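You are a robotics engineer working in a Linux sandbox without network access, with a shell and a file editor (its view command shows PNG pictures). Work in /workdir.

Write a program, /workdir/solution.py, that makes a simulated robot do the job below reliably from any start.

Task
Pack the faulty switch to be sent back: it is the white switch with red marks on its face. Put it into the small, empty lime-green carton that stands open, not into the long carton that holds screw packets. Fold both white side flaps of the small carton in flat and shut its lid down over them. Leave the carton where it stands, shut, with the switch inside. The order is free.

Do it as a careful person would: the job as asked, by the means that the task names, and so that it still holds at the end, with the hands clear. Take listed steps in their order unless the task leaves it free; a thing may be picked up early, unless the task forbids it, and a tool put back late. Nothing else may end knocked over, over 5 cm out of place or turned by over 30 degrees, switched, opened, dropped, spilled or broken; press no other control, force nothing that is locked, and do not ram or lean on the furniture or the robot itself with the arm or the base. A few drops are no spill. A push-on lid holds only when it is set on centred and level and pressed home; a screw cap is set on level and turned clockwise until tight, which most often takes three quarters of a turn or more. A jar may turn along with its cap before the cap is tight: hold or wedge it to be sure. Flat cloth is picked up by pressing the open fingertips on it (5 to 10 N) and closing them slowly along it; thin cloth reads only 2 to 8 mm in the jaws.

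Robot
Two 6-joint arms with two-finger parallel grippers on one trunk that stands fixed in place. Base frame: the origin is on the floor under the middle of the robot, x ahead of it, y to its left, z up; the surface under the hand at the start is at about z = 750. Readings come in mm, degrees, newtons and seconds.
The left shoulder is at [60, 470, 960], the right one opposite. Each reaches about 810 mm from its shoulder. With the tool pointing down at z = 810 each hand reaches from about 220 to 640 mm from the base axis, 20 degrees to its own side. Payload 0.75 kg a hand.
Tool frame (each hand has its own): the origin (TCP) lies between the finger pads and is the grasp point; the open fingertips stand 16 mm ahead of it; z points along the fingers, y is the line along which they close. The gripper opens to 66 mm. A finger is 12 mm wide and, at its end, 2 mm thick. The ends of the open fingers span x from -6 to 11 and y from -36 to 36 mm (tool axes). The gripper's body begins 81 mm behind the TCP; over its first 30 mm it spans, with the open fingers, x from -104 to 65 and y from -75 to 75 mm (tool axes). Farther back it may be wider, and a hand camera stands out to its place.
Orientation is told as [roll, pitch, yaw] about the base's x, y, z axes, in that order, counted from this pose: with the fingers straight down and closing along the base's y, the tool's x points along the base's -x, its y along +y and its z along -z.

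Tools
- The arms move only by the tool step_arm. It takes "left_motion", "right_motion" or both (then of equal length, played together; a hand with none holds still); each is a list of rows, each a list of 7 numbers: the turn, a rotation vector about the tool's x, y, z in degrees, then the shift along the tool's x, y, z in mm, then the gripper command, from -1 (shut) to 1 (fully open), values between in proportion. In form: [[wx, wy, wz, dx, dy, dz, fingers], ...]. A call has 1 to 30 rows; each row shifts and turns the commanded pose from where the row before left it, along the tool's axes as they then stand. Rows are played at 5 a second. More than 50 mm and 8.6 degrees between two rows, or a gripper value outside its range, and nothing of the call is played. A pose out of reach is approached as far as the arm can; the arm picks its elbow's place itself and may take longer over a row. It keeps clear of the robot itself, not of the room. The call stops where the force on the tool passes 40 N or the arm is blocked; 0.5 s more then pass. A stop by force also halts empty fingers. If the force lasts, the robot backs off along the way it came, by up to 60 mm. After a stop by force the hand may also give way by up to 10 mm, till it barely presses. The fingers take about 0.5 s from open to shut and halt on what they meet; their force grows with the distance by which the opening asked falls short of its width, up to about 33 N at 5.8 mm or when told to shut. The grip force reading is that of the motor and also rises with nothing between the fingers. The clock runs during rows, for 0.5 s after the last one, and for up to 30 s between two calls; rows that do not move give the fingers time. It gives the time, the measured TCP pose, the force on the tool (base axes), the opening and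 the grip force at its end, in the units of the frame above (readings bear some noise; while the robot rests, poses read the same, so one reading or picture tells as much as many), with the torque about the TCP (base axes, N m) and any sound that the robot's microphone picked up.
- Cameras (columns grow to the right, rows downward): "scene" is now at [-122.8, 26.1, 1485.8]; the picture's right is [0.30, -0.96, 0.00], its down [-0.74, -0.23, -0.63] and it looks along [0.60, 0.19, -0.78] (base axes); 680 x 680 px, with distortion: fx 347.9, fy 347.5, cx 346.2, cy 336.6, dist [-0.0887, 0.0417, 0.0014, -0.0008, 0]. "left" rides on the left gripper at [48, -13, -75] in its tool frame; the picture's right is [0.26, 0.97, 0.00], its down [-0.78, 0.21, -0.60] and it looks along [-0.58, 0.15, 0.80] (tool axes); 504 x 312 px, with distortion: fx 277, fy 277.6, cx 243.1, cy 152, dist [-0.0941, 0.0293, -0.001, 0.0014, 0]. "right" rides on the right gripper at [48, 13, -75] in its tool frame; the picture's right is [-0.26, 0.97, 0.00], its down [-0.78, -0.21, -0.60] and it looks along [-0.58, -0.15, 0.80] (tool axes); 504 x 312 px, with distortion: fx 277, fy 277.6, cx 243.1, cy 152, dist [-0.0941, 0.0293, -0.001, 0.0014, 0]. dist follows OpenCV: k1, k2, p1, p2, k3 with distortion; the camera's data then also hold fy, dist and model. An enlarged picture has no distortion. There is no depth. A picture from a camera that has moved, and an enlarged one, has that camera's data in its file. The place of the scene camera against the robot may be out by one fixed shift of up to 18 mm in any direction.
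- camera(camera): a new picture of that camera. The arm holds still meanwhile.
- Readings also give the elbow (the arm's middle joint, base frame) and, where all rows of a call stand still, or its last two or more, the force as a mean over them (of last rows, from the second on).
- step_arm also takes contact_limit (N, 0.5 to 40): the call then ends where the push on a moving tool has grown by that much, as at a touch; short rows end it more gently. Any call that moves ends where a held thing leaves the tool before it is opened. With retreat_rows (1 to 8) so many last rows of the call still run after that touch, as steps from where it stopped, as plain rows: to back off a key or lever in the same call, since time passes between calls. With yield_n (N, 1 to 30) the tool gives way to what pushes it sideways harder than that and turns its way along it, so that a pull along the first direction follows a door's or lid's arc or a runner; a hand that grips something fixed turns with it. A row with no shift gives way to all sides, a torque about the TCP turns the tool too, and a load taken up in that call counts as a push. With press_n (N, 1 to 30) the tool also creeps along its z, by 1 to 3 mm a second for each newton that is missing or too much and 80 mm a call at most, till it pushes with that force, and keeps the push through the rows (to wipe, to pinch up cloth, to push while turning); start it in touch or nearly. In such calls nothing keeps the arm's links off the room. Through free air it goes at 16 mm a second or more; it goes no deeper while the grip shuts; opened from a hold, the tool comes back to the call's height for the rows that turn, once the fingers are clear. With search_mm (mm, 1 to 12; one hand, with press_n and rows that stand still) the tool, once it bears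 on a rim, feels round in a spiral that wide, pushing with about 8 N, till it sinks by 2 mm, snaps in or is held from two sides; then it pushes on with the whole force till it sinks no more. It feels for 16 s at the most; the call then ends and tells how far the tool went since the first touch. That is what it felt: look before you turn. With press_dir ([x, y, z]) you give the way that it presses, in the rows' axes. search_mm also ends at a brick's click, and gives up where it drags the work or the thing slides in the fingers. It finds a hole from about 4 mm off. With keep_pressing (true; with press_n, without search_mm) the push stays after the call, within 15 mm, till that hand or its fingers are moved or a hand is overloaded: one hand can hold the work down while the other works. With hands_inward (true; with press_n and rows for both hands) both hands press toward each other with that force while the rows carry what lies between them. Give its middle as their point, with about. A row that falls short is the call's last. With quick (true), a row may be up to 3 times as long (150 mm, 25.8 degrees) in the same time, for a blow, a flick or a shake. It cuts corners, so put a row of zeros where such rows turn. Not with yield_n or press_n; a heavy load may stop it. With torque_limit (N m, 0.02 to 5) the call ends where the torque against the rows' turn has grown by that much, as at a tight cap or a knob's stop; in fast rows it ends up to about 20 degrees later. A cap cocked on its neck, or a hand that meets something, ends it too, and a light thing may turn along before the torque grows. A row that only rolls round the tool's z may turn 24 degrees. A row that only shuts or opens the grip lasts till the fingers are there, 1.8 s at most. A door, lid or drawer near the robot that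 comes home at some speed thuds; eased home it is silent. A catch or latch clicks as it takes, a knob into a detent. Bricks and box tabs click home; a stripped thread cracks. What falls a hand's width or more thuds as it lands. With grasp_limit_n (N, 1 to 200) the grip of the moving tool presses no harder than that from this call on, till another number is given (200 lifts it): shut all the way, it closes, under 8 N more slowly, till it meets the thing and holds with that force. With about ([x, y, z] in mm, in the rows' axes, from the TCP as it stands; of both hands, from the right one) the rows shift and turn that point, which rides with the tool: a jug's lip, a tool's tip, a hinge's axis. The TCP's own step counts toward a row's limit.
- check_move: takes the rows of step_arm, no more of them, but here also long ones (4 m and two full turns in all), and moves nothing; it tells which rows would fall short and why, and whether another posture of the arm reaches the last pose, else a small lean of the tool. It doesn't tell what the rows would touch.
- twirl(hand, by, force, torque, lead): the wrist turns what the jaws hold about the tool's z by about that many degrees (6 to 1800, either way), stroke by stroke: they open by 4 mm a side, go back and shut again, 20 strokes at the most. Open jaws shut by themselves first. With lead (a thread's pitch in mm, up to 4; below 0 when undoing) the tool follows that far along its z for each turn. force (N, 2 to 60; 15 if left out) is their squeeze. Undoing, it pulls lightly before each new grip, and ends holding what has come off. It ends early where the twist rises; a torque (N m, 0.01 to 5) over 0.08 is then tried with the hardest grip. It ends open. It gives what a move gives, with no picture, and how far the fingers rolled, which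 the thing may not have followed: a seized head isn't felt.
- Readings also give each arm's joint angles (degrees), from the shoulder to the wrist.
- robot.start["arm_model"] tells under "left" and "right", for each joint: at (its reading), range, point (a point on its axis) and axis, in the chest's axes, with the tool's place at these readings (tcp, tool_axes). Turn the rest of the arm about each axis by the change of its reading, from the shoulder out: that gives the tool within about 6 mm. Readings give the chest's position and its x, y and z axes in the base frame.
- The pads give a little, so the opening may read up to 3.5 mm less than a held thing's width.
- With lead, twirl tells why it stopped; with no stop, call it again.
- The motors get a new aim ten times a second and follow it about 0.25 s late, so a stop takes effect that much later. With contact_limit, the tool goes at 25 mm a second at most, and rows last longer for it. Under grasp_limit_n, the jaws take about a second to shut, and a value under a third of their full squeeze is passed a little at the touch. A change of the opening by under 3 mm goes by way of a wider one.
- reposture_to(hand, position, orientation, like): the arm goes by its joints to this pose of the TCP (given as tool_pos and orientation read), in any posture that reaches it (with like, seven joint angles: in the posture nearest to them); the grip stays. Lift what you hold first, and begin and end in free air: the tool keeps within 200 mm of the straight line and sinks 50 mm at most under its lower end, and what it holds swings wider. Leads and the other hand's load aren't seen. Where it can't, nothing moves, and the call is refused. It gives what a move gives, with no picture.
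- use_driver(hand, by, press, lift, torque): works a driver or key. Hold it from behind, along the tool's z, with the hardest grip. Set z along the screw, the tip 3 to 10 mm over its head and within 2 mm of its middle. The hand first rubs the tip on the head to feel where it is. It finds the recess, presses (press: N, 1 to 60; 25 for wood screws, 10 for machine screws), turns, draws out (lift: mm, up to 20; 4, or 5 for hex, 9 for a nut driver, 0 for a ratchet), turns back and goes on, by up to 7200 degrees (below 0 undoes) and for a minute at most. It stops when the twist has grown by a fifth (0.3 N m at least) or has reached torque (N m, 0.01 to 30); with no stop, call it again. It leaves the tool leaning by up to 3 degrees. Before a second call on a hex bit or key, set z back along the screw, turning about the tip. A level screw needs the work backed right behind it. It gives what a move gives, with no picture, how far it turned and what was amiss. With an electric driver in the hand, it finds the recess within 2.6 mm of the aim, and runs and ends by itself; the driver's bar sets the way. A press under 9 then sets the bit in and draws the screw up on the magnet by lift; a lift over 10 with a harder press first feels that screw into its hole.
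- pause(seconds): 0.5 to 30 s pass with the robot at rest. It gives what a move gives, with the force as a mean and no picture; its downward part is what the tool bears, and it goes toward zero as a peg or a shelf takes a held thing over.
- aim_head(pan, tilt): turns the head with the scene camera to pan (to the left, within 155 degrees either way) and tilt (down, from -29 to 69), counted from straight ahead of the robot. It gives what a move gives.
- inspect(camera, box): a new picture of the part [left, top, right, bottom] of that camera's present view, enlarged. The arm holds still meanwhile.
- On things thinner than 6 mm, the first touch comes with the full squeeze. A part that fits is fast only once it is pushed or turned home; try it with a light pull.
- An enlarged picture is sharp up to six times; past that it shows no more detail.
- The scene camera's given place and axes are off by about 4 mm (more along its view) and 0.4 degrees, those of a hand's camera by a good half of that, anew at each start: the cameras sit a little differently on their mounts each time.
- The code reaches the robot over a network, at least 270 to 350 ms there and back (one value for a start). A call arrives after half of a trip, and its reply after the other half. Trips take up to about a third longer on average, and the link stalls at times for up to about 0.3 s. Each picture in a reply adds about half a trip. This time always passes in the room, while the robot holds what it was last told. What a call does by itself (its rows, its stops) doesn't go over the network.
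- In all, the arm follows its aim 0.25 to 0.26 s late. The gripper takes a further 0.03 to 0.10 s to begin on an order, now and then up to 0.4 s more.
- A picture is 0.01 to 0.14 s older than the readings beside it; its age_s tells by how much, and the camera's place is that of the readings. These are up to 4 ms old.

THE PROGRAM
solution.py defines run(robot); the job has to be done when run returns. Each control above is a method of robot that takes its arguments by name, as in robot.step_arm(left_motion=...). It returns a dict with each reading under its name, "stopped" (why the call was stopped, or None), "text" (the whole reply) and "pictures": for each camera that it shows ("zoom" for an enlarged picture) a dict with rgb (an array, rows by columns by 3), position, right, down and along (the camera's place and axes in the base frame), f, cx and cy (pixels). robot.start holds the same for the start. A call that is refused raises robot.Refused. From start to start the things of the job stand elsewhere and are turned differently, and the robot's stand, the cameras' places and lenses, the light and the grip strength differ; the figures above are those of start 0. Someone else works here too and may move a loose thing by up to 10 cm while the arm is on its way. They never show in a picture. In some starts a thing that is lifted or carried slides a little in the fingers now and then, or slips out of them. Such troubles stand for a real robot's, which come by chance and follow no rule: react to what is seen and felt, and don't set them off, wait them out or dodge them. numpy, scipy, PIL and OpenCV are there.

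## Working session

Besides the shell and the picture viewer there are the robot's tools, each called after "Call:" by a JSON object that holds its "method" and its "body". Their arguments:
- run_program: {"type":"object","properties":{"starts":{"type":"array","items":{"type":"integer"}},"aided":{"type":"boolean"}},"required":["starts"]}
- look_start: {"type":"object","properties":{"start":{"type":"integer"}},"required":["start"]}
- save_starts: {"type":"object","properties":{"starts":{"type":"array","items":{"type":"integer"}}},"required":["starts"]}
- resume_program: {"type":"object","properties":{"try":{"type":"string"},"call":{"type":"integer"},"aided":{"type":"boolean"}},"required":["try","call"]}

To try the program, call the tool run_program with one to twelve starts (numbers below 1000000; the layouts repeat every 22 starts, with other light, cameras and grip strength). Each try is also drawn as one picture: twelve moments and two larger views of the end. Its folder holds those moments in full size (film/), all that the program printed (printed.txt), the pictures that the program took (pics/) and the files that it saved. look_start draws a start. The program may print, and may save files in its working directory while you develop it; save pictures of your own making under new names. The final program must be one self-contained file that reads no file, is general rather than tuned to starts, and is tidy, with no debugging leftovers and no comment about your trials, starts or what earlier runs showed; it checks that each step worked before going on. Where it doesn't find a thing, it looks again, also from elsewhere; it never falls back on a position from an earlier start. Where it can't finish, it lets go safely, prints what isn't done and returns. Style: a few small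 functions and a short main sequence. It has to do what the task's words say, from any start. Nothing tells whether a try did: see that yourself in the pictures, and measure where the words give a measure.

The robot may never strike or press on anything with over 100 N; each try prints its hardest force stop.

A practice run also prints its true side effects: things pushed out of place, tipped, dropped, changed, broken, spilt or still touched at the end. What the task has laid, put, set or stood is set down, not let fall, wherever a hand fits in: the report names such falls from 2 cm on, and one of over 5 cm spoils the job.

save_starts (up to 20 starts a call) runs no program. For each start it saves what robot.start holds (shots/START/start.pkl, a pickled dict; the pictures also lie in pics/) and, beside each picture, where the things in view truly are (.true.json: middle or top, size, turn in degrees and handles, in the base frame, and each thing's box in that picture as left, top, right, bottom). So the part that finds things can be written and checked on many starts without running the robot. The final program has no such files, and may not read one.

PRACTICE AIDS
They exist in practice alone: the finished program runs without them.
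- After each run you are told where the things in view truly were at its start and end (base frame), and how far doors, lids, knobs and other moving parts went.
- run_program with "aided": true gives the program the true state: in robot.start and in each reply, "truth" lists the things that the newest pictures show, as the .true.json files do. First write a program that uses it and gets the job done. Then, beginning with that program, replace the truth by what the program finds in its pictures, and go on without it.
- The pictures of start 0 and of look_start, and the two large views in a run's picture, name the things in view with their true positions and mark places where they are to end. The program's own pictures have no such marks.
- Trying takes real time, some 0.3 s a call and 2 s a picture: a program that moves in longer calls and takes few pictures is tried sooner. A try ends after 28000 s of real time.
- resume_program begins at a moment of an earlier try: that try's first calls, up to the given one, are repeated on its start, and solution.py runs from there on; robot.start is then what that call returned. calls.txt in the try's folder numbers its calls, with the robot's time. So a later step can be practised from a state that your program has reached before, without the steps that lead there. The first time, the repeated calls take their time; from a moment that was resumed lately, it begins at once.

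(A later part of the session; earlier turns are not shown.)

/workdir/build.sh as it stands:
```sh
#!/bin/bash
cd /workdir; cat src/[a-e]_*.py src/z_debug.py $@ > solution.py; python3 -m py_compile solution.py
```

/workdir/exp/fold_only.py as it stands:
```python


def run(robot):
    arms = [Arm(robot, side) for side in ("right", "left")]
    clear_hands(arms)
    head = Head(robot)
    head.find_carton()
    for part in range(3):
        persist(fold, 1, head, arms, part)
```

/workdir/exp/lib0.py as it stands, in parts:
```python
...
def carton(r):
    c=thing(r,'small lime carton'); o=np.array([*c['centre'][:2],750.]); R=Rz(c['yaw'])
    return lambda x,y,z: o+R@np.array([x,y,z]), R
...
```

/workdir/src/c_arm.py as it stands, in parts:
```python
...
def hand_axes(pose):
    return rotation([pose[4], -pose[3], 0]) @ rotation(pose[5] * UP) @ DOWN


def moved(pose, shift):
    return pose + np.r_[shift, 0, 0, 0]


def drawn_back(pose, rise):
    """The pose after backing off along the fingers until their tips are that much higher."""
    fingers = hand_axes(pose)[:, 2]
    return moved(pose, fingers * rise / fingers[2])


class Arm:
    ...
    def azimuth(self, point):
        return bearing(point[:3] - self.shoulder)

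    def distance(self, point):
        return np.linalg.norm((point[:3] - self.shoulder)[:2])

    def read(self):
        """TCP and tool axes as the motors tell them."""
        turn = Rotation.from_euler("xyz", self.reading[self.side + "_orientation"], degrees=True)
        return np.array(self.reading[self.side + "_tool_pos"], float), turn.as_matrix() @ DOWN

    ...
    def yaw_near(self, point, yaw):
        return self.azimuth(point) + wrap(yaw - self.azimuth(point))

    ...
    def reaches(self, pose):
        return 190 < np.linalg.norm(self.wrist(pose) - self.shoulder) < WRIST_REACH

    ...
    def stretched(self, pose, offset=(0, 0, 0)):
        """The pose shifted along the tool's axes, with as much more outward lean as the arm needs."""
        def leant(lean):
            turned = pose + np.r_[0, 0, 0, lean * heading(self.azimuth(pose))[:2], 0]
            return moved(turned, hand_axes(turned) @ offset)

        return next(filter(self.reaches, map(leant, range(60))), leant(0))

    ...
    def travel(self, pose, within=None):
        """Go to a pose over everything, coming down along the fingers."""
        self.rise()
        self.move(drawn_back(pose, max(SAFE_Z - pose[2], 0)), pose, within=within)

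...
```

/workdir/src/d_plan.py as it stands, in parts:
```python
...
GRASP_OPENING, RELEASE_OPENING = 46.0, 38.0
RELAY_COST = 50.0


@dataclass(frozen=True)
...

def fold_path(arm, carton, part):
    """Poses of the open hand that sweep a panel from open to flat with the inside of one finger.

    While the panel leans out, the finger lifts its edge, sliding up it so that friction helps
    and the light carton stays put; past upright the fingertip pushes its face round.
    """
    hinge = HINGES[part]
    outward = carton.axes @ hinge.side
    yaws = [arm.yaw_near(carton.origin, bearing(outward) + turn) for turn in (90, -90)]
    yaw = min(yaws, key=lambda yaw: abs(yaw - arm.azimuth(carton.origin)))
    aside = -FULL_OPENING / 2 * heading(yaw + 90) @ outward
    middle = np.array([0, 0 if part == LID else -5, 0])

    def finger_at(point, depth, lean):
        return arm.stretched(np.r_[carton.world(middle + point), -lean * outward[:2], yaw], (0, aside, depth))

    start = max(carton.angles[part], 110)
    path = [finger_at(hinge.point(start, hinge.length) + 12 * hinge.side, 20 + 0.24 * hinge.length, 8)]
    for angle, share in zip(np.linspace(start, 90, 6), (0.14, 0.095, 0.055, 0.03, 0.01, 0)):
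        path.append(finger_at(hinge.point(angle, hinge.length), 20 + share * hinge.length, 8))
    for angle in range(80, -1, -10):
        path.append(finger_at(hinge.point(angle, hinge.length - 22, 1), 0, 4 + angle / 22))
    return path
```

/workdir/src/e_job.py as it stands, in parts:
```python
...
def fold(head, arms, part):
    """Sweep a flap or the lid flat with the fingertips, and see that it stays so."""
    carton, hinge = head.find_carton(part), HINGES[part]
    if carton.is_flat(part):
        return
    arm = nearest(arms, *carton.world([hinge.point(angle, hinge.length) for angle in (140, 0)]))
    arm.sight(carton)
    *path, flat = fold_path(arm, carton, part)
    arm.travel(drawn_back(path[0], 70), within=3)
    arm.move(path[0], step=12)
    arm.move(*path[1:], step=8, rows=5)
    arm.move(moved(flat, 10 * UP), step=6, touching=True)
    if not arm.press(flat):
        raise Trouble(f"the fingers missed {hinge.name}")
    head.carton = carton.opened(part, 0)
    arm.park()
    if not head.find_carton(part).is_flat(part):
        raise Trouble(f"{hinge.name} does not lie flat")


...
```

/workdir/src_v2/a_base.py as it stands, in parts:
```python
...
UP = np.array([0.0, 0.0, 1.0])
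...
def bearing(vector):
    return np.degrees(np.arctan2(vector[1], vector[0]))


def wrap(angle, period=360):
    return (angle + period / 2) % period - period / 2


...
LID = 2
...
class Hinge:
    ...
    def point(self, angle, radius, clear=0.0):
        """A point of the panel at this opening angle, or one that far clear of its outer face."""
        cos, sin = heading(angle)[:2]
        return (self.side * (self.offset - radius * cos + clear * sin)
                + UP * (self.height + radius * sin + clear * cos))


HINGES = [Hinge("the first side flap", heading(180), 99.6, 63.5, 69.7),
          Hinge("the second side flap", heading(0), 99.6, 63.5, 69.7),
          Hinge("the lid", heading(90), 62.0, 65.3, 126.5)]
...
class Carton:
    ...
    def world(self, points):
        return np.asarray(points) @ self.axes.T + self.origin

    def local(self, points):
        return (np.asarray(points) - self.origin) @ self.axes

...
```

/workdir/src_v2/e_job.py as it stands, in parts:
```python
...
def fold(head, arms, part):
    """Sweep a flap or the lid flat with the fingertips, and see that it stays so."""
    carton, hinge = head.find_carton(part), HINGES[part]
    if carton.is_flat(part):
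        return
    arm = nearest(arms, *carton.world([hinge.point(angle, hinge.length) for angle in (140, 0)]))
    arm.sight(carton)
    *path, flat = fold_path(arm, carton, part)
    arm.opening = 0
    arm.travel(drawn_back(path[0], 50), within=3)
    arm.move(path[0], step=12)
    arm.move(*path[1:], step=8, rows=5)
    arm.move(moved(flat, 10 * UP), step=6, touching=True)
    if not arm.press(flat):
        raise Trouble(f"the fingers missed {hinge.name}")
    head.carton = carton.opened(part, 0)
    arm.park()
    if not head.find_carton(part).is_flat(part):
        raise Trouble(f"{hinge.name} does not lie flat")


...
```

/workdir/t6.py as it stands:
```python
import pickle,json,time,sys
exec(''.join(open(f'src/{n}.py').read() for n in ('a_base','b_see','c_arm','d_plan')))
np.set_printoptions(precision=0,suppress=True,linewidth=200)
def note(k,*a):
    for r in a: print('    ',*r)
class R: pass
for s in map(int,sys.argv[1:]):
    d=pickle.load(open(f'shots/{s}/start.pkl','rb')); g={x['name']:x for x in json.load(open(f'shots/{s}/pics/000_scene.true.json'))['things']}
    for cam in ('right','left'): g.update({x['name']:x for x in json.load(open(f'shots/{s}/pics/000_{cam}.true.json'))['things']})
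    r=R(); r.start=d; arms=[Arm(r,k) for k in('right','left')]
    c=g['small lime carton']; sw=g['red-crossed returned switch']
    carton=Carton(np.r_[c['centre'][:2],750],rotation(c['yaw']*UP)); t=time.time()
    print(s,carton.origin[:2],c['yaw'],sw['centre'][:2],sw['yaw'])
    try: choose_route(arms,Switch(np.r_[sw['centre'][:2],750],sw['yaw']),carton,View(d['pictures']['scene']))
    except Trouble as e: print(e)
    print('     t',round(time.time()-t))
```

View /workdir/runs/013_start46/film.png

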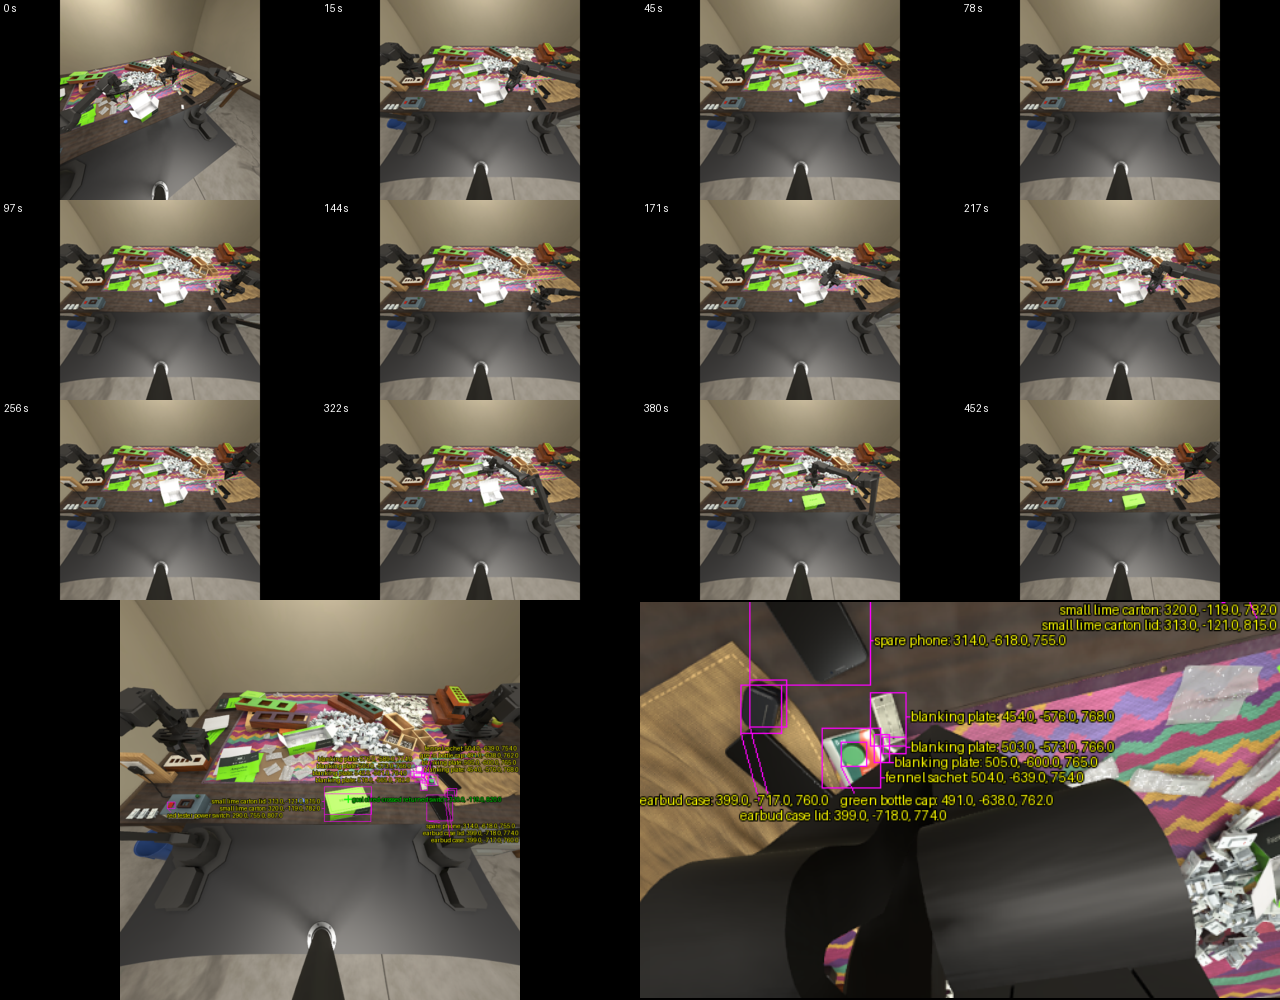

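```bash
cd /workdir && grep -n "^play" runs/013_start46/log.txt | sed -n '122,140p' | sed 's/gap.*T /T /; s/sw.*//' | cut -c1-190; cat t9.py | head -60
```

```text
159:play r 304.9 travel<park [ 350 -468 1067    1    1    0] err [0.  2.  6.7] Fz -8.3 T [362 -109 782] -75 0 [-0 -0 130.9] 
162:play r 313.3 travel<sight [ 273 -218 1009    0    0   50] err [-0.3  0.6 -1.1] Fz -5.2 T [362 -109 782] -75 0 [-0 -0 130.9] 
165:play r 317.7 travel<fold [542 -65 922   9  12  15] err [ 3.2 -3.2 -2.2] Fz -5.9 T [362 -109 782] -75 0 [-0 -0 130.9] 
166:play r 319.0 travel<fold [541 -64 922   9  12  15] err [ 2.2 -1.5 -2. ] Fz 5.0 T [362 -109 782] -75 0 [-0 -0 130.9] 
167:play r 320.3 travel<fold [539 -63 920   9  12  15] err [ 0.  -0.7 -4.1] Fz 4.6 T [362 -109 782] -75 0 [-0 -0 130.9] 
168:play r 321.6 travel<fold [539 -63 918   9  12  15] err [-0.5 -0.3 -6.2] Fz 4.8 T [362 -109 782] -75 0 [-0 -0 130.9] 
169:play r 323.3 fold<persist [544 -53 871   9  12  15] err [-1.2 -0.8 -3.2] Fz 5.9 T [362 -109 782] -75 0 [-0 -0 130.9] 
170:play r 325.2 fold<persist [514 -66 879   3   7  15] err [-1.5 -3.  -4.9] Fz 0.1 T [348 -111 782] -76 0 [-0 -0 129.5] 
171:play r 327.1 fold<persist [488 -72 909  -1   4  14] err [-0.8 -1.   4.9] Fz -7.3 T [340 -113 782] -77 0 [-0 -0 123.1] 
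172:play r 329.0 fold<persist [461 -79 913  -5   0  15] err [ 1.   0.9 -3.2] Fz 1.3 T [321 -118 782] -77 0 [-0 -0 119.4] 
173:play r 330.9 fold<persist [433 -87 922  -7  -2  15] err [ 2.2  0.9 -0. ] Fz 4.9 T [319 -119 782] -78 0 [-0 -0 105.7] 
174:play r 332.8 fold<persist [402 -95 926  -5  -1  15] err [0.4 1.6 8.9] Fz 7.6 T [319 -119 782] -78 0 [-0 -0 90.4] 
175:play r 334.6 fold<persist [ 373 -105  899   -5   -2   14] err [-0.2 -2.  -4. ] Fz 0.2 T [319 -119 782] -78 0 [-0 -0 71.9] 
176:play r 336.6 fold<persist [ 351 -112  880   -3   -1   14] err [ 0.5 -2.4 -0.8] Fz 0.2 T [319 -119 782] -78 0 [-0 -0 52.8] 
177:play r 338.4 fold<persist [ 335 -115  855   -1    0   14] err [ 0.7 -1.4  1.2] Fz -1.5 T [319 -119 782] -78 0 [-0 -0 31.8] 
178:play r 340.0 fold<persist [ 332 -116  838   -1    0   15] err [ 2.3 -1.   3. ] Fz 6.1 T [319 -119 782] -78 0 [-0 -0 19.1] 
179:play r 341.5 fold<persist [ 329 -116  826    0    0   15] err [ 1.3 -1.1  1. ] Fz 6.5 T [319 -119 782] -78 0 [-0 -0 10] 
180:play r 342.6 press<fold [ 329 -115  825    1    0   15] err [0.8 0.2 1.9] Fz 4.9 T [319 -119 782] -78 0 [-0 -0 8.8] 
181:play r 343.8 press<fold [ 330 -117  820    0    0   14] err [ 2.5 -1.4  0.2] Fz 4.4 T [319 -119 782] -78 0 [-0 -0 5.9] 
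exec(open('t6.py').read().split("    try:")[0]+'''
    switch=Switch(np.r_[sw['centre'][:2],750],sw['yaw'])
    for c2,name in ((carton,'open'),(carton.opened(0,0),'flap0')):
      S=c2.surface()
      for arm in arms:
        for off in (-14,0,14):
            sw2=Switch(switch.foot+off*heading(switch.yaw),switch.yaw)
            o=sorted(grasps(arm,sw2,c2),key=lambda x:x[0])[:1]
            for k,p in o: print('   ',name,arm.side,off,round(k),np.array(lean_in_hand(p)),p[5],round(clearance(arm,p,46,S)))
''')
```

```bash
cd /workdir && cat t6.py; cat > t10.py <<'EOF'
exec(open('t6.py').read().split("    try:")[0]+'''
    hinge=HINGES[2]; outward=carton.axes@hinge.side; along=carton.axes[:,0]
    res=[]
    for arm in arms:
      row=[]
      for shift,side in ((0,0),(50,0),(70,0),(0,15),(50,15),(60,20)):
        best=-99
        for sg in (1,-1):
          for lean in range(-30,21):
            ok=True
            for ang,depth,off in ((131,54,32),(131,38,18),(115,26,16)):
                yaw=arm.yaw_near(carton.origin,bearing(outward))
                p=np.r_[carton.world(hinge.point(ang,hinge.length)+off*hinge.side)+sg*shift*along,(-lean*outward-sg*side*along)[:2],yaw]
                p=moved(p,hand_axes(p)[:,2]*depth)
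                ok&=arm.reaches(p)
            if ok: best=max(best,lean)
        row.append(best)
      res.append((row[-1],row[0],arm.side,row,round(wrap(bearing(outward)-arm.azimuth(carton.origin)))))
    print('   ',sorted(res)[-1][2:], sorted(res)[0][2:])
''')
EOF
./build.sh; python3 t10.py $(seq 0 21) 2>&1 | cut -c1-200
```

```text
import pickle,json,time,sys
exec(''.join(open(f'src/{n}.py').read() for n in ('a_base','b_see','c_arm','d_plan')))
np.set_printoptions(precision=0,suppress=True,linewidth=200)
def note(k,*a):
    for r in a: print('    ',*r)
class R: pass
for s in map(int,sys.argv[1:]):
    d=pickle.load(open(f'shots/{s}/start.pkl','rb')); g={x['name']:x for x in json.load(open(f'shots/{s}/pics/000_scene.true.json'))['things']}
    for cam in ('right','left'): g.update({x['name']:x for x in json.load(open(f'shots/{s}/pics/000_{cam}.true.json'))['things']})
    r=R(); r.start=d; arms=[Arm(r,k) for k in('right','left')]
    c=g['small lime carton']; sw=g['red-crossed returned switch']
    carton=Carton(np.r_[c['centre'][:2],750],rotation(c['yaw']*UP)); t=time.time()
    print(s,carton.origin[:2],c['yaw'],sw['centre'][:2],sw['yaw'])
    try: choose_route(arms,Switch(np.r_[sw['centre'][:2],750],sw['yaw']),carton,View(d['pictures']['scene']))
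    except Trouble as e: print(e)
    print('     t',round(time.time()-t))
0 [394. 218.] 76.0 [292.0, -86.0] 73.0
    ('left', [20, 20, 20, 20, 20, 20], -157) ('right', [-99, -99, -99, -99, -99, -99], 102)
1 [375.  59.] -76.0 [438.0, -184.0] -64.0
    ('left', [-17, 4, 12, 2, 20, 20], 67) ('right', [-99, -99, -99, -99, -99, -99], -45)
2 [ 360. -111.] -75.0 [254.0, -483.0] -30.0
    ('right', [-16, -8, -5, -9, -2, 0], -35) ('left', [-99, -99, -99, -99, -99, -22], 78)
3 [363.  37.] 15.0 [371.0, -246.0] -106.0
    ('left', [20, 20, 20, 20, 20, 20], 160) ('right', [-99, -99, -99, -99, -99, -99], 46)
4 [389. -19.] -35.0 [357.0, -210.0] 174.0
    ('left', [20, 20, 20, 20, 20, 20], 111) ('right', [-99, -99, -99, -99, -99, -99], 1)
5 [320. -58.] 107.0 [306.0, -291.0] 66.0
    ('right', [20, 20, 20, 20, 20, 20], 139) ('left', [-99, 20, 20, 20, 20, 20], -99)
6 [284. 105.] -101.0 [420.0, -26.0] 83.0
    ('left', [7, 18, 20, 17, 20, 20], 47) ('right', [-99, -99, -22, -99, -6, 9], -80)
7 [331. -34.] 32.0 [401.0, -210.0] -37.0
    ('left', [20, 20, 20, 20, 20, 20], -176) ('right', [-17, 2, 9, 0, 17, 20], 64)
8 [368. 114.] 115.0 [399.0, -169.0] -154.0
    ('right', [20, 20, 20, 20, 20, 20], 143) ('left', [20, 20, 20, 20, 20, 20], -106)
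9 [411. 244.] -165.0 [383.0, 56.0] 83.0
    ('left', [8, 17, 20, 16, 20, 20], -42) ('right', [-99, -99, -99, -99, -99, 20], -139)
10 [360.  81.] -3.0 [436.0, -199.0] -95.0
    ('left', [20, 20, 20, 20, 20, 20], 139) ('right', [-99, -99, -99, -99, -99, -99], 26)
11 [ 308. -158.] -88.0 [359.0, -444.0] -168.0
    ('right', [20, 20, 20, 20, 20, 20], -50) ('left', [-99, -99, -99, -99, -99, -99], 70)
12 [370. -39.] 12.0 [372.0, -448.0] 172.0
    ('left', [20, 20, 20, 20, 20, 20], 161) ('right', [-99, -23, -18, -25, -13, -8], 48)
13 [ 437. -191.] 67.0 [455.0, -357.0] 29.0
    ('right', [20, 20, 20, 20, 20, 20], 120) ('left', [-99, -99, 20, -99, 20, 20], -143)
14 [355. 253.] -39.0 [447.0, -154.0] -169.0
    ('left', [20, 20, 20, 20, 20, 20], 87) ('right', [-99, -99, -99, -99, -99, -99], -17)
15 [322.  18.] 64.0 [387.0, -189.0] -110.0
    ('left', [20, 20, 20, 20, 20, 20], -146) ('right', [8, 20, 20, 20, 20, 20], 92)
16 [300. 152.] -86.0 [349.0, -99.0] -120.0
    ('left', [20, 20, 20, 20, 20, 20], 57) ('right', [-99, -99, -99, -99, -99, -99], -65)
17 [308. -44.] -83.0 [333.0, -470.0] 74.0
    ('right', [-17, -2, 3, -4, 8, 14], -53) ('left', [-99, -17, -7, -22, 3, 14], 71)
18 [338. 123.] 133.0 [273.0, -228.0] 103.0
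    ('right', [20, 20, 20, 20, 20, 20], 158) ('left', [20, 20, 20, 20, 20, 20], -86)
19 [ 358. -120.] 33.0 [481.0, -346.0] -141.0
    ('right', [20, 20, 20, 20, 20, 20], 73) ('left', [20, 20, 20, 20, 20, 20], -174)
20 [340.  50.] 112.0 [377.0, -164.0] 77.0
    ('right', [20, 20, 20, 20, 20, 20], 140) ('left', [20, 20, 20, 20, 20, 20], -102)
21 [307. -93.] 70.0 [297.0, -282.0] -72.0
    ('right', [20, 20, 20, 20, 20, 20], 103) ('left', [20, 20, 20, 20, 20, 20], -134)
```

```bash
cd /workdir && python3 - <<'EOF'
p='src/d_plan.py'; s=open(p).read()
i=s.index("def fold_path")
s=s[:i]+'''def fold_path(arm, carton, part):
    """Poses of the shut fingers that sweep a panel from open to flat.

    While the panel leans out, the fingers' flank lifts its edge, sliding up it so that friction
    helps and the light carton stays put; past upright their tips push its face round.
    """
    hinge = HINGES[part]
    outward, across = carton.axes @ hinge.side, np.cross(UP, hinge.side)
    yaw = arm.yaw_near(carton.origin, bearing(outward))
    flat_side_leads = abs(yaw - arm.azimuth(carton.origin)) < 125
    yaw = yaw if flat_side_leads else arm.yaw_near(carton.origin, yaw + 180)
    start = max(carton.angles[part], 110)
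    stations = [(start, 0.28, 12), *zip(np.linspace(start, 90, 6), (0.17, 0.12, 0.08, 0.045, 0.02, 0), [0] * 6)]

    def sweep(middle, slant):
        lean, path = (slant * carton.axes @ across - (12 if flat_side_leads else 20) * outward)[:2], []
        for angle, share, gap in stations:
            depth = 18 + share * hinge.length
            point = hinge.point(angle, hinge.length) + (FLANK + TAPER * depth + gap) * hinge.side
            path.append(arm.stretched(np.r_[carton.world(middle + point), lean, yaw], (0, 0, depth)))
        for angle in range(80, -1, -10):
            tip = hinge.point(angle, hinge.length - 20, angle / 9)
            path.append(np.r_[carton.world(middle + tip), lean * angle / 90, yaw])
        return path[1][3:5] @ outward[:2] + 0.06 * np.linalg.norm(middle) + 0.2 * abs(slant), path

    middles = [shift * across for shift in range(-60, 61, 30)] if part == LID else [np.array([0, 5, 0])]
    return min((sweep(*way) for way in product(middles, range(-20, 21, 10))), key=lambda way: way[0])[1]

'''
s=s.replace("RELAY_COST = 50.0\n","RELAY_COST = 50.0\nFLANK, TAPER = 11.0, 0.18\n")
open(p,'w').write(s)
p='src/e_job.py'; s=open(p).read()
s=s.replace("    arm.travel(drawn_back(path[0], 70), within=3)\n","    arm.opening = 0\n    arm.travel(drawn_back(path[0], 65), within=3)\n")
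open(p,'w').write(s)
EOF
cat > t11.py <<'EOF'
exec(open('t6.py').read().split("    try:")[0]+'''
    for part in (0,1,2):
      hinge=HINGES[part]; outward=carton.axes@hinge.side
      pts=carton.world([hinge.point(a,hinge.length) for a in (140,0)])
      arm=min(arms,key=lambda arm:max(arm.distance(p) for p in pts))
      path=fold_path(arm,carton,part)
      print('   ',part,arm.side,'in',np.array([-p[3:5]@outward[:2] for p in path[:7]]),'slant',round(path[1][3:5]@np.cross(UP,outward)[:2]),'roll',round(path[0][5]-arm.azimuth(path[0])),carton.local(path[-1][:3]),all(map(arm.reaches,path)))
''')
EOF
python3 t11.py 1 2 4 6 9 12 13 17 19 21 | cut -c1-170; ./build.sh exp/fold_only.py
```

```text
1 [375.  59.] -76.0 [438.0, -184.0] -64.0
    0 left in [20. 20. 20. 20. 20. 20. 20.] slant 0 roll -34 [-50.   5.  64.] True
    1 right in [20. 20. 20. 20. 20. 20. 20.] slant 0 roll 58 [50.  5. 64.] True
    2 left in [10. 12. 12. 12. 12. 12. 12.] slant -10 roll 51 [-30. -45.  65.] True
2 [ 360. -111.] -75.0 [254.0, -483.0] -30.0
    0 right in [ 9. 11. 12. 12. 12. 12. 12.] slant -11 roll 42 [-50.   5.  64.] True
    1 right in [20. 20. 20. 20. 20. 20. 20.] slant 0 roll 74 [50.  5. 64.] True
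    2 right in [-1.  4.  7. 10. 12. 12. 12.] slant 24 roll -25 [ 30. -44.  65.] True
4 [389. -19.] -35.0 [357.0, -210.0] 174.0
    0 left in [20. 20. 20. 20. 20. 20. 20.] slant 0 roll 28 [-50.   5.  64.] True
    1 right in [10. 11. 11. 11. 11. 11. 12.] slant 5 roll -73 [50.  5. 64.] False
    2 left in [12. 12. 12. 12. 12. 12. 12.] slant 0 roll 95 [ -0. -45.  65.] False
6 [284. 105.] -101.0 [420.0, -26.0] 83.0
    0 left in [20. 20. 20. 20. 20. 20. 20.] slant 0 roll -62 [-50.   5.  64.] True
    1 left in [11. 12. 12. 12. 12. 12. 12.] slant 10 roll -32 [50.  5. 64.] True
    2 left in [ 9. 11. 12. 12. 12. 12. 12.] slant -1 roll 35 [ -0. -45.  65.] True
9 [411. 244.] -165.0 [383.0, 56.0] 83.0
    0 left in [12. 12. 12. 12. 12. 12. 12.] slant 0 roll 35 [-50.   5.  64.] True
    1 left in [20. 20. 20. 20. 20. 20. 20.] slant 0 roll 69 [50.  5. 64.] True
    2 left in [ 9. 11. 12. 12. 12. 12. 12.] slant 1 roll -31 [ -0. -45.  65.] True
12 [370. -39.] 12.0 [372.0, -448.0] 172.0
    0 right in [20. 20. 20. 20. 20. 20. 20.] slant 0 roll -57 [-50.   5.  63.] True
    1 right in [-13.  -9.  -6.  -5.  -2.  -0.   2.] slant 34 roll -34 [50.  5. 63.] False
    2 right in [-3.  1.  4.  8. 11. 12. 12.] slant -27 roll 34 [-60. -44.  65.] True
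13 [ 437. -191.] 67.0 [455.0, -357.0] 29.0
    0 right in [20. 20. 20. 20. 20. 20. 20.] slant 0 roll 44 [-50.   5.  64.] True
    1 right in [-4. -0.  2.  5.  6.  9. 12.] slant -25 roll 23 [50.  5. 64.] True
    2 right in [12. 12. 12. 12. 12. 12. 12.] slant 0 roll 100 [ -0. -44.  65.] True
17 [308. -44.] -83.0 [333.0, -470.0] 74.0
    0 left in [20. 20. 20. 20. 20. 20. 20.] slant 0 roll -26 [-50.   5.  64.] True
    1 right in [20. 20. 20. 20. 20. 20. 20.] slant 0 roll 53 [50.  5. 64.] True
    2 right in [ 9. 12. 12. 12. 12. 12. 12.] slant 20 roll -39 [ 30. -44.  65.] True
19 [ 358. -120.] 33.0 [481.0, -346.0] -141.0
    0 right in [20. 20. 20. 20. 20. 20. 20.] slant 0 roll -26 [-50.   5.  64.] True
    1 right in [-13.  -9.  -7.  -5.  -3.   0.   2.] slant 5 roll -13 [50.  5. 64.] False
    2 right in [12. 12. 12. 12. 12. 12. 12.] slant 0 roll 56 [ -0. -44.  65.] True
21 [307. -93.] 70.0 [297.0, -282.0] -72.0
    0 right in [20. 20. 20. 20. 20. 20. 20.] slant 0 roll 19 [-50.   5.  63.] True
    1 left in [20. 20. 20. 20. 20. 20. 20.] slant 0 roll -56 [50.  5. 63.] True
    2 right in [12. 12. 12. 12. 12. 12. 12.] slant 0 roll 82 [  0. -45.  65.] True
```

Call:
{"method": "run_program", "body": {"starts": [45,46,34,41], "aided": true}}

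```text
start 45: the program ran to its end; ended at 152 s after 76 calls; force stops 0; side effects: none; picture: runs/015_start45/film.png
truly, at the start (base frame, mm): red-crossed returned switch middle [438.0, -184.0, 758.0], turned -64.0 degrees; small lime carton middle [375.0, 59.0, 782.0], turned -76.0 degrees; small lime carton left flap middle [353.0, 177.0, 838.0], turned to 130.0 degrees (shut 0.0, open 175.0); small lime carton right flap middle [410.0, -56.0, 838.0], turned to 130.0 degrees (shut 0.0, open 175.0); small lime carton lid middle [478.0, 84.0, 870.0], turned to 130.2 degrees (shut 0.0, open 170.0); piano switch rocker middle [438.0, -184.0, 769.0], turned to 0.0 degrees (shut 0.0, open 10.0); clear wrapper middle [534.0, -125.0, 754.0], its own corners [[563.0, -182.0, 752.0], [580.0, -83.0, 752.0], [510.0, -67.0, 755.0], [485.0, -163.0, 752.0]], 98% lying open; green card scrap middle [510.0, -16.0, 753.0], its own corners [[481.0, 0.0, 753.0], [516.0, -48.0, 753.0], [539.0, -32.0, 752.0], [504.0, 16.0, 754.0]], 100% lying open; blue bottle cap middle [345.0, 389.0, 758.0], turned -90.0 degrees; clear wrapper middle [554.0, 167.0, 755.0], its own corners [[495.0, 186.0, 753.0], [565.0, 104.0, 753.0], [614.0, 150.0, 755.0], [546.0, 228.0, 757.0]], 98% lying open; clear wrapper middle [549.0, 264.0, 756.0], its own corners [[491.0, 238.0, 756.0], [597.0, 223.0, 753.0], [607.0, 289.0, 760.0], [502.0, 307.0, 753.0]], 100% lying open; wrapped screw packet middle [616.0, -276.0, 757.0], its own corners [[634.0, -291.0, 757.0], [625.0, -254.0, 756.0], [597.0, -261.0, 757.0], [607.0, -298.0, 757.0]], 100% lying open; wrapped screw packet middle [649.0, -195.0, 757.0], its own corners [[643.0, -172.0, 756.0], [628.0, -208.0, 756.0], [655.0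, -219.0, 757.0], [668.0, -183.0, 757.0]], 100% lying open; piano switch rocker middle [667.0, -146.0, 771.0], turned to 0.0 degrees (shut 0.0, open 10.0); clear switch sleeve middle [660.0, -164.0, 761.0], its own corners [[660.0, -102.0, 762.0], [620.0, -215.0, 759.0], [658.0, -229.0, 759.0], [700.0, -116.0, 762.0]], 84% lying open; wrapped piano switch middle [667.0, -146.0, 761.0], turned -110.0 degrees
truly, at the end (base frame, mm): red-crossed returned switch middle [438.0, -184.0, 758.0], turned -64.0 degrees; small lime carton middle [333.0, 50.0, 782.0], turned -62.0 degrees; small lime carton left flap middle [308.0, 112.0, 813.0], turned to 0.0 degrees (shut 0.0, open 175.0); small lime carton right flap middle [370.0, -5.0, 813.0], turned to 0.0 degrees (shut 0.0, open 175.0); small lime carton lid middle [326.0, 47.0, 815.0], turned to -0.0 degrees (shut 0.0, open 170.0); blue bottle cap middle [345.0, 389.0, 758.0], turned -90.0 degrees; blanking plate middle [454.0, -526.0, 768.0], turned 180.0 degrees; spare phone middle [314.0, -568.0, 755.0], turned -82.0 degrees; blanking plate middle [518.0, -515.0, 782.0], turned -97.0 degrees; blanking plate middle [503.0, -523.0, 766.0], turned 37.0 degrees; blanking plate middle [506.0, -550.0, 765.0], turned -180.0 degrees; green bottle cap middle [491.0, -588.0, 762.0], turned -90.0 degrees; earbud case lid middle [399.0, -668.0, 774.0], turned to -0.0 degrees (shut 0.0, open 100.0); blanking plate middle [542.0, -511.0, 764.0], turned -96.0 degrees; earbud case middle [399.0, -666.0, 760.0], turned -42.0 degrees; fennel sachet middle [505.0, -589.0, 754.0], its own corners [[464.0, -554.0, 754.0], [464.0, -624.0, 754.0], [545.0, -624.0, 754.0], [545.0, -554.0, 754.0]], 100% lying open
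truly, parts that move: small lime carton left flap turns from 0 (shut) to 175 (open) degrees: 130 at the start, -0 to 130 on the way, 0 at the end; small lime carton right flap turns from 0 (shut) to 175 (open) degrees: 130 at the start, -0 to 130.2 on the way, 0 at the end; small lime carton lid turns from 0 (shut) to 170 (open) degrees: 130.2 at the start, -0 to 130.6 on the way, -0 at the end; piano switch rocker turns from 0 (shut) to 10 (open) degrees: 0 at the start, 0 to 0 on the way, 0 at the end; piano switch rocker turns from 0 (shut) to 10 (open) degrees: 0 at the start, 0 to 0 on the way, 0 at the end; earbud case lid turns from 0 (shut) to 100 (open) degrees: -0 at the start, -0 to -0 on the way, -0 at the end; piano switch rocker turns from 0 (shut) to 10 (open) degrees: 0 at the start, 0 to 0 on the way, 0 at the end; piano switch rocker turns from 0 (shut) to 10 (open) degrees: 0 at the start, 0 to 0 on the way, 0 at the end

start 46: the program ran to its end; ended at 160 s after 81 calls; force stops 0; side effects: none; picture: runs/015_start46/film.png
truly, at the start (base frame, mm): red-crossed returned switch middle [254.0, -483.0, 758.0], turned -30.0 degrees; small lime carton middle [360.0, -111.0, 782.0], turned -75.0 degrees; small lime carton left flap middle [336.0, 7.0, 838.0], turned to 130.0 degrees (shut 0.0, open 175.0); small lime carton right flap middle [398.0, -225.0, 838.0], turned to 130.0 degrees (shut 0.0, open 175.0); small lime carton lid middle [463.0, -84.0, 870.0], turned to 130.2 degrees (shut 0.0, open 170.0); blue bottle cap middle [345.0, 111.0, 758.0], turned -90.0 degrees; clear wrapper middle [554.0, 116.0, 755.0], its own corners [[495.0, 136.0, 753.0], [565.0, 54.0, 753.0], [614.0, 100.0, 755.0], [546.0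, 177.0, 757.0]], 98% lying open; piano switch rocker middle [254.0, -483.0, 769.0], turned to 0.0 degrees (shut 0.0, open 10.0); clear wrapper middle [598.0, 11.0, 755.0], its own corners [[552.0, -14.0, 752.0], [626.0, -32.0, 764.0], [645.0, 32.0, 752.0], [567.0, 55.0, 754.0]], 95% lying open; clear wrapper middle [549.0, 214.0, 756.0], its own corners [[491.0, 188.0, 756.0], [597.0, 173.0, 753.0], [607.0, 239.0, 760.0], [502.0, 257.0, 753.0]], 100% lying open; blanking plate middle [454.0, -576.0, 768.0], turned 180.0 degrees; piano switch rocker middle [659.0, -66.0, 771.0], turned to 0.0 degrees (shut 0.0, open 10.0); blanking plate middle [518.0, -565.0, 782.0], turned -97.0 degrees; wrapped piano switch middle [659.0, -66.0, 761.0], turned -35.0 degrees; clear wrapper middle [672.0, 118.0, 756.0], its own corners [[660.0, 60.0, 766.0], [734.0, 118.0, 759.0], [682.0, 177.0, 753.0], [612.0, 120.0, 752.0]], 100% lying open; wrapped screw packet middle [616.0, -326.0, 757.0], its own corners [[634.0, -342.0, 757.0], [625.0, -304.0, 756.0], [597.0, -311.0, 757.0], [607.0, -348.0, 757.0]], 100% lying open
truly, at the end (base frame, mm): red-crossed returned switch middle [254.0, -483.0, 758.0], turned -30.0 degrees; small lime carton middle [337.0, -119.0, 782.0], turned -81.0 degrees; small lime carton left flap middle [333.0, -52.0, 813.0], turned to 0.0 degrees (shut 0.0, open 175.0); small lime carton right flap middle [354.0, -184.0, 813.0], turned to 0.0 degrees (shut 0.0, open 175.0); small lime carton lid middle [330.0, -120.0, 815.0], turned to -0.0 degrees (shut 0.0, open 170.0); piano switch rocker middle [254.0, -483.0, 769.0], turned to 0.0 degrees (shut 0.0, open 10.0); blanking plate middle [454.0, -576.0, 768.0], turned 180.0 degrees; spare phone middle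 [314.0, -618.0, 755.0], turned -82.0 degrees; blanking plate middle [518.0, -565.0, 782.0], turned -97.0 degrees; blanking plate middle [503.0, -573.0, 766.0], turned 37.0 degrees; blanking plate middle [505.0, -600.0, 765.0], turned -180.0 degrees; blanking plate middle [542.0, -561.0, 764.0], turned -97.0 degrees; green bottle cap middle [491.0, -638.0, 762.0], turned -90.0 degrees; red tester power switch middle [290.0, 755.0, 807.0], turned to -7.0 degrees (shut -7.0, open 7.0); earbud case lid middle [399.0, -718.0, 774.0], turned to -0.0 degrees (shut 0.0, open 100.0); fennel sachet middle [504.0, -639.0, 754.0], its own corners [[464.0, -604.0, 754.0], [464.0, -674.0, 754.0], [545.0, -674.0, 754.0], [545.0, -604.0, 754.0]], 100% lying open
truly, parts that move: small lime carton left flap turns from 0 (shut) to 175 (open) degrees: 130 at the start, -0 to 130 on the way, 0 at the end; small lime carton right flap turns from 0 (shut) to 175 (open) degrees: 130 at the start, -0 to 130.2 on the way, 0 at the end; small lime carton lid turns from 0 (shut) to 170 (open) degrees: 130.2 at the start, -0 to 130.8 on the way, -0 at the end; piano switch rocker turns from 0 (shut) to 10 (open) degrees: 0 at the start, 0 to 0 on the way, 0 at the end; piano switch rocker turns from 0 (shut) to 10 (open) degrees: 0 at the start, 0 to 0 on the way, 0 at the end; piano switch rocker turns from 0 (shut) to 10 (open) degrees: 0 at the start, 0 to 0 on the way, 0 at the end; earbud case lid turns from 0 (shut) to 100 (open) degrees: -0 at the start, -0 to -0 on the way, -0 at the end; red tester power switch turns from -7 (shut) to 7 (open) degrees: -7 at the start, -7 to -7 on the way, -7 at the end

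start 34: the program ran to its end; ended at 137 s after 65 calls; force stops 0; side effects: empty carton was pushed out of place; picture: runs/015_start34/film.png
truly, at the start (base frame, mm): red-crossed returned switch middle [372.0, -448.0, 758.0], turned 172.0 degrees; small lime carton middle [370.0, -39.0, 782.0], turned 12.0 degrees; small lime carton left flap middle [251.0, -58.0, 838.0], turned to 130.0 degrees (shut 0.0, open 175.0); small lime carton right flap middle [486.0, -7.0, 838.0], turned to 130.0 degrees (shut 0.0, open 175.0); small lime carton lid middle [347.0, 65.0, 870.0], turned to 130.2 degrees (shut 0.0, open 170.0); blue bottle cap middle [395.0, 191.0, 758.0], turned -90.0 degrees; piano switch rocker middle [372.0, -448.0, 769.0], turned to 0.0 degrees (shut 0.0, open 10.0); blanking plate middle [568.0, -515.0, 782.0], turned -97.0 degrees; blanking plate middle [504.0, -526.0, 768.0], turned 180.0 degrees; blanking plate middle [553.0, -523.0, 766.0], turned 37.0 degrees; piano switch rocker middle [679.0, -327.0, 771.0], turned to 0.0 degrees (shut 0.0, open 10.0); clear switch sleeve middle [674.0, -308.0, 761.0], its own corners [[710.0, -359.0, 762.0], [678.0, -244.0, 759.0], [639.0, -254.0, 759.0], [669.0, -371.0, 762.0]], 83% lying open; wrapped screw packet middle [666.0, -276.0, 757.0], its own corners [[684.0, -292.0, 757.0], [675.0, -254.0, 756.0], [647.0, -261.0, 757.0], [657.0, -298.0, 757.0]], 100% lying open; wrapped piano switch middle [679.0, -327.0, 761.0], turned 105.0 degrees; blanking plate middle [592.0, -511.0, 764.0], turned -97.0 degrees; blanking plate middle [555.0, -550.0, 765.0], turned -180.0 degrees
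truly, at the end (base frame, mm): red-crossed returned switch middle [372.0, -448.0, 758.0], turned 172.0 degrees; small lime carton middle [381.0, -100.0, 782.0], turned 27.0 degrees; small lime carton left flap middle [318.0, -123.0, 813.0], turned to -0.0 degrees (shut 0.0, open 175.0); small lime carton right flap middle [437.0, -64.0, 813.0], turned to -0.0 degrees (shut 0.0, open 175.0); small lime carton lid middle [348.0, -34.0, 885.0], turned to 100.1 degrees (shut 0.0, open 170.0); piano switch rocker middle [372.0, -448.0, 769.0], turned to 0.0 degrees (shut 0.0, open 10.0); spare phone middle [364.0, -568.0, 755.0], turned -82.0 degrees; blanking plate middle [504.0, -526.0, 768.0], turned 180.0 degrees; blanking plate middle [568.0, -515.0, 782.0], turned -97.0 degrees; blanking plate middle [553.0, -523.0, 766.0], turned 37.0 degrees; earbud case lid middle [449.0, -668.0, 774.0], turned to -0.0 degrees (shut 0.0, open 100.0); blanking plate middle [555.0, -550.0, 765.0], turned -180.0 degrees; green bottle cap middle [541.0, -588.0, 762.0], turned -90.0 degrees; earbud case middle [449.0, -667.0, 760.0], turned -42.0 degrees; blanking plate middle [592.0, -511.0, 764.0], turned -97.0 degrees; fennel sachet middle [554.0, -589.0, 754.0], its own corners [[514.0, -554.0, 754.0], [514.0, -624.0, 754.0], [595.0, -624.0, 754.0], [595.0, -554.0, 754.0]], 100% lying open
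truly, parts that move: small lime carton left flap turns from 0 (shut) to 175 (open) degrees: 130 at the start, -0 to 130 on the way, -0 at the end; small lime carton right flap turns from 0 (shut) to 175 (open) degrees: 130 at the start, -0 to 130.2 on the way, -0 at the end; small lime carton lid turns from 0 (shut) to 170 (open) degrees: 130.2 at the start, 100.1 to 130.7 on the way, 100.1 at the end; piano switch rocker turns from 0 (shut) to 10 (open) degrees: 0 at the start, 0 to 0 on the way, 0 at the end; piano switch rocker turns from 0 (shut) to 10 (open) degrees: 0 at the start, 0 to 0 on the way, 0 at the end; piano switch rocker turns from 0 (shut) to 10 (open) degrees: 0 at the start, 0 to 0 on the way, 0 at the end; earbud case lid turns from 0 (shut) to 100 (open) degrees: -0 at the start, -0 to -0 on the way, -0 at the end; red tester power switch turns from -7 (shut) to 7 (open) degrees: -7 at the start, -7 to -7 on the way, -7 at the end
Setback: the right arm was held back

start 41: the program ran to its end; ended at 155 s after 82 calls; force stops 0; side effects: none; picture: runs/015_start41/film.png
truly, at the start (base frame, mm): red-crossed returned switch middle [481.0, -346.0, 758.0], turned -141.0 degrees; small lime carton middle [358.0, -120.0, 782.0], turned 33.0 degrees; small lime carton left flap middle [254.0, -180.0, 838.0], turned to 130.0 degrees (shut 0.0, open 175.0); small lime carton right flap middle [454.0, -48.0, 838.0], turned to 130.0 degrees (shut 0.0, open 175.0); small lime carton lid middle [299.0, -31.0, 870.0], turned to 130.2 degrees (shut 0.0, open 170.0); piano switch rocker middle [481.0, -346.0, 769.0], turned to 0.0 degrees (shut 0.0, open 10.0); blanking plate middle [504.0, -526.0, 768.0], turned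 180.0 degrees; blanking plate middle [568.0, -515.0, 782.0], turned -97.0 degrees; blanking plate middle [553.0, -523.0, 766.0], turned 37.0 degrees; blanking plate middle [592.0, -511.0, 764.0], turned -96.0 degrees; blanking plate middle [556.0, -550.0, 765.0], turned -180.0 degrees; spare phone middle [364.0, -568.0, 755.0], turned -82.0 degrees; blue bottle cap middle [395.0, 215.0, 758.0], turned -90.0 degrees; piano switch rocker middle [679.0, -327.0, 771.0], turned to 0.0 degrees (shut 0.0, open 10.0); green bottle cap middle [541.0, -588.0, 762.0], turned -90.0 degrees; blanking plate middle [626.0, -539.0, 774.0], turned 152.0 degrees
truly, at the end (base frame, mm): red-crossed returned switch middle [481.0, -346.0, 758.0], turned -141.0 degrees; small lime carton middle [364.0, -138.0, 782.0], turned 33.0 degrees; small lime carton right flap middle [416.0, -96.0, 813.0], turned to 0.0 degrees (shut 0.0, open 175.0); small lime carton lid middle [368.0, -144.0, 815.0], turned to -0.0 degrees (shut 0.0, open 170.0); spare phone middle [364.0, -568.0, 755.0], turned -82.0 degrees; blanking plate middle [504.0, -526.0, 768.0], turned 180.0 degrees; piano switch rocker middle [481.0, -346.0, 769.0], turned to 0.0 degrees (shut 0.0, open 10.0); blanking plate middle [568.0, -515.0, 782.0], turned -97.0 degrees; blanking plate middle [553.0, -523.0, 766.0], turned 37.0 degrees; earbud case lid middle [449.0, -668.0, 774.0], turned to -0.0 degrees (shut 0.0, open 100.0); blanking plate middle [556.0, -550.0, 765.0], turned -180.0 degrees; green bottle cap middle [541.0, -588.0, 762.0], turned -90.0 degrees; earbud case middle [449.0, -666.0, 760.0], turned -42.0 degrees; blanking plate middle [592.0, -511.0, 764.0], turned -96.0 degrees; fennel sachet middle [555.0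, -589.0, 754.0], its own corners [[514.0, -554.0, 754.0], [514.0, -624.0, 754.0], [595.0, -624.0, 754.0], [595.0, -554.0, 754.0]], 100% lying open; blue bottle cap middle [395.0, 215.0, 758.0], turned -90.0 degrees
truly, parts that move: small lime carton left flap turns from 0 (shut) to 175 (open) degrees: 130 at the start, -0 to 130 on the way, 0 at the end; small lime carton right flap turns from 0 (shut) to 175 (open) degrees: 130 at the start, -0 to 130.2 on the way, 0 at the end; small lime carton lid turns from 0 (shut) to 170 (open) degrees: 130.2 at the start, 0 to 130.8 on the way, -0 at the end; piano switch rocker turns from 0 (shut) to 10 (open) degrees: 0 at the start, 0 to 0 on the way, 0 at the end; piano switch rocker turns from 0 (shut) to 10 (open) degrees: 0 at the start, 0 to 0 on the way, 0 at the end; piano switch rocker turns from 0 (shut) to 10 (open) degrees: 0 at the start, 0 to 0 on the way, 0 at the end; earbud case lid turns from 0 (shut) to 100 (open) degrees: -0 at the start, -0 to -0 on the way, -0 at the end; red tester power switch turns from -7 (shut) to 7 (open) degrees: -7 at the start, -7 to -7 on the way, -7 at the end
```

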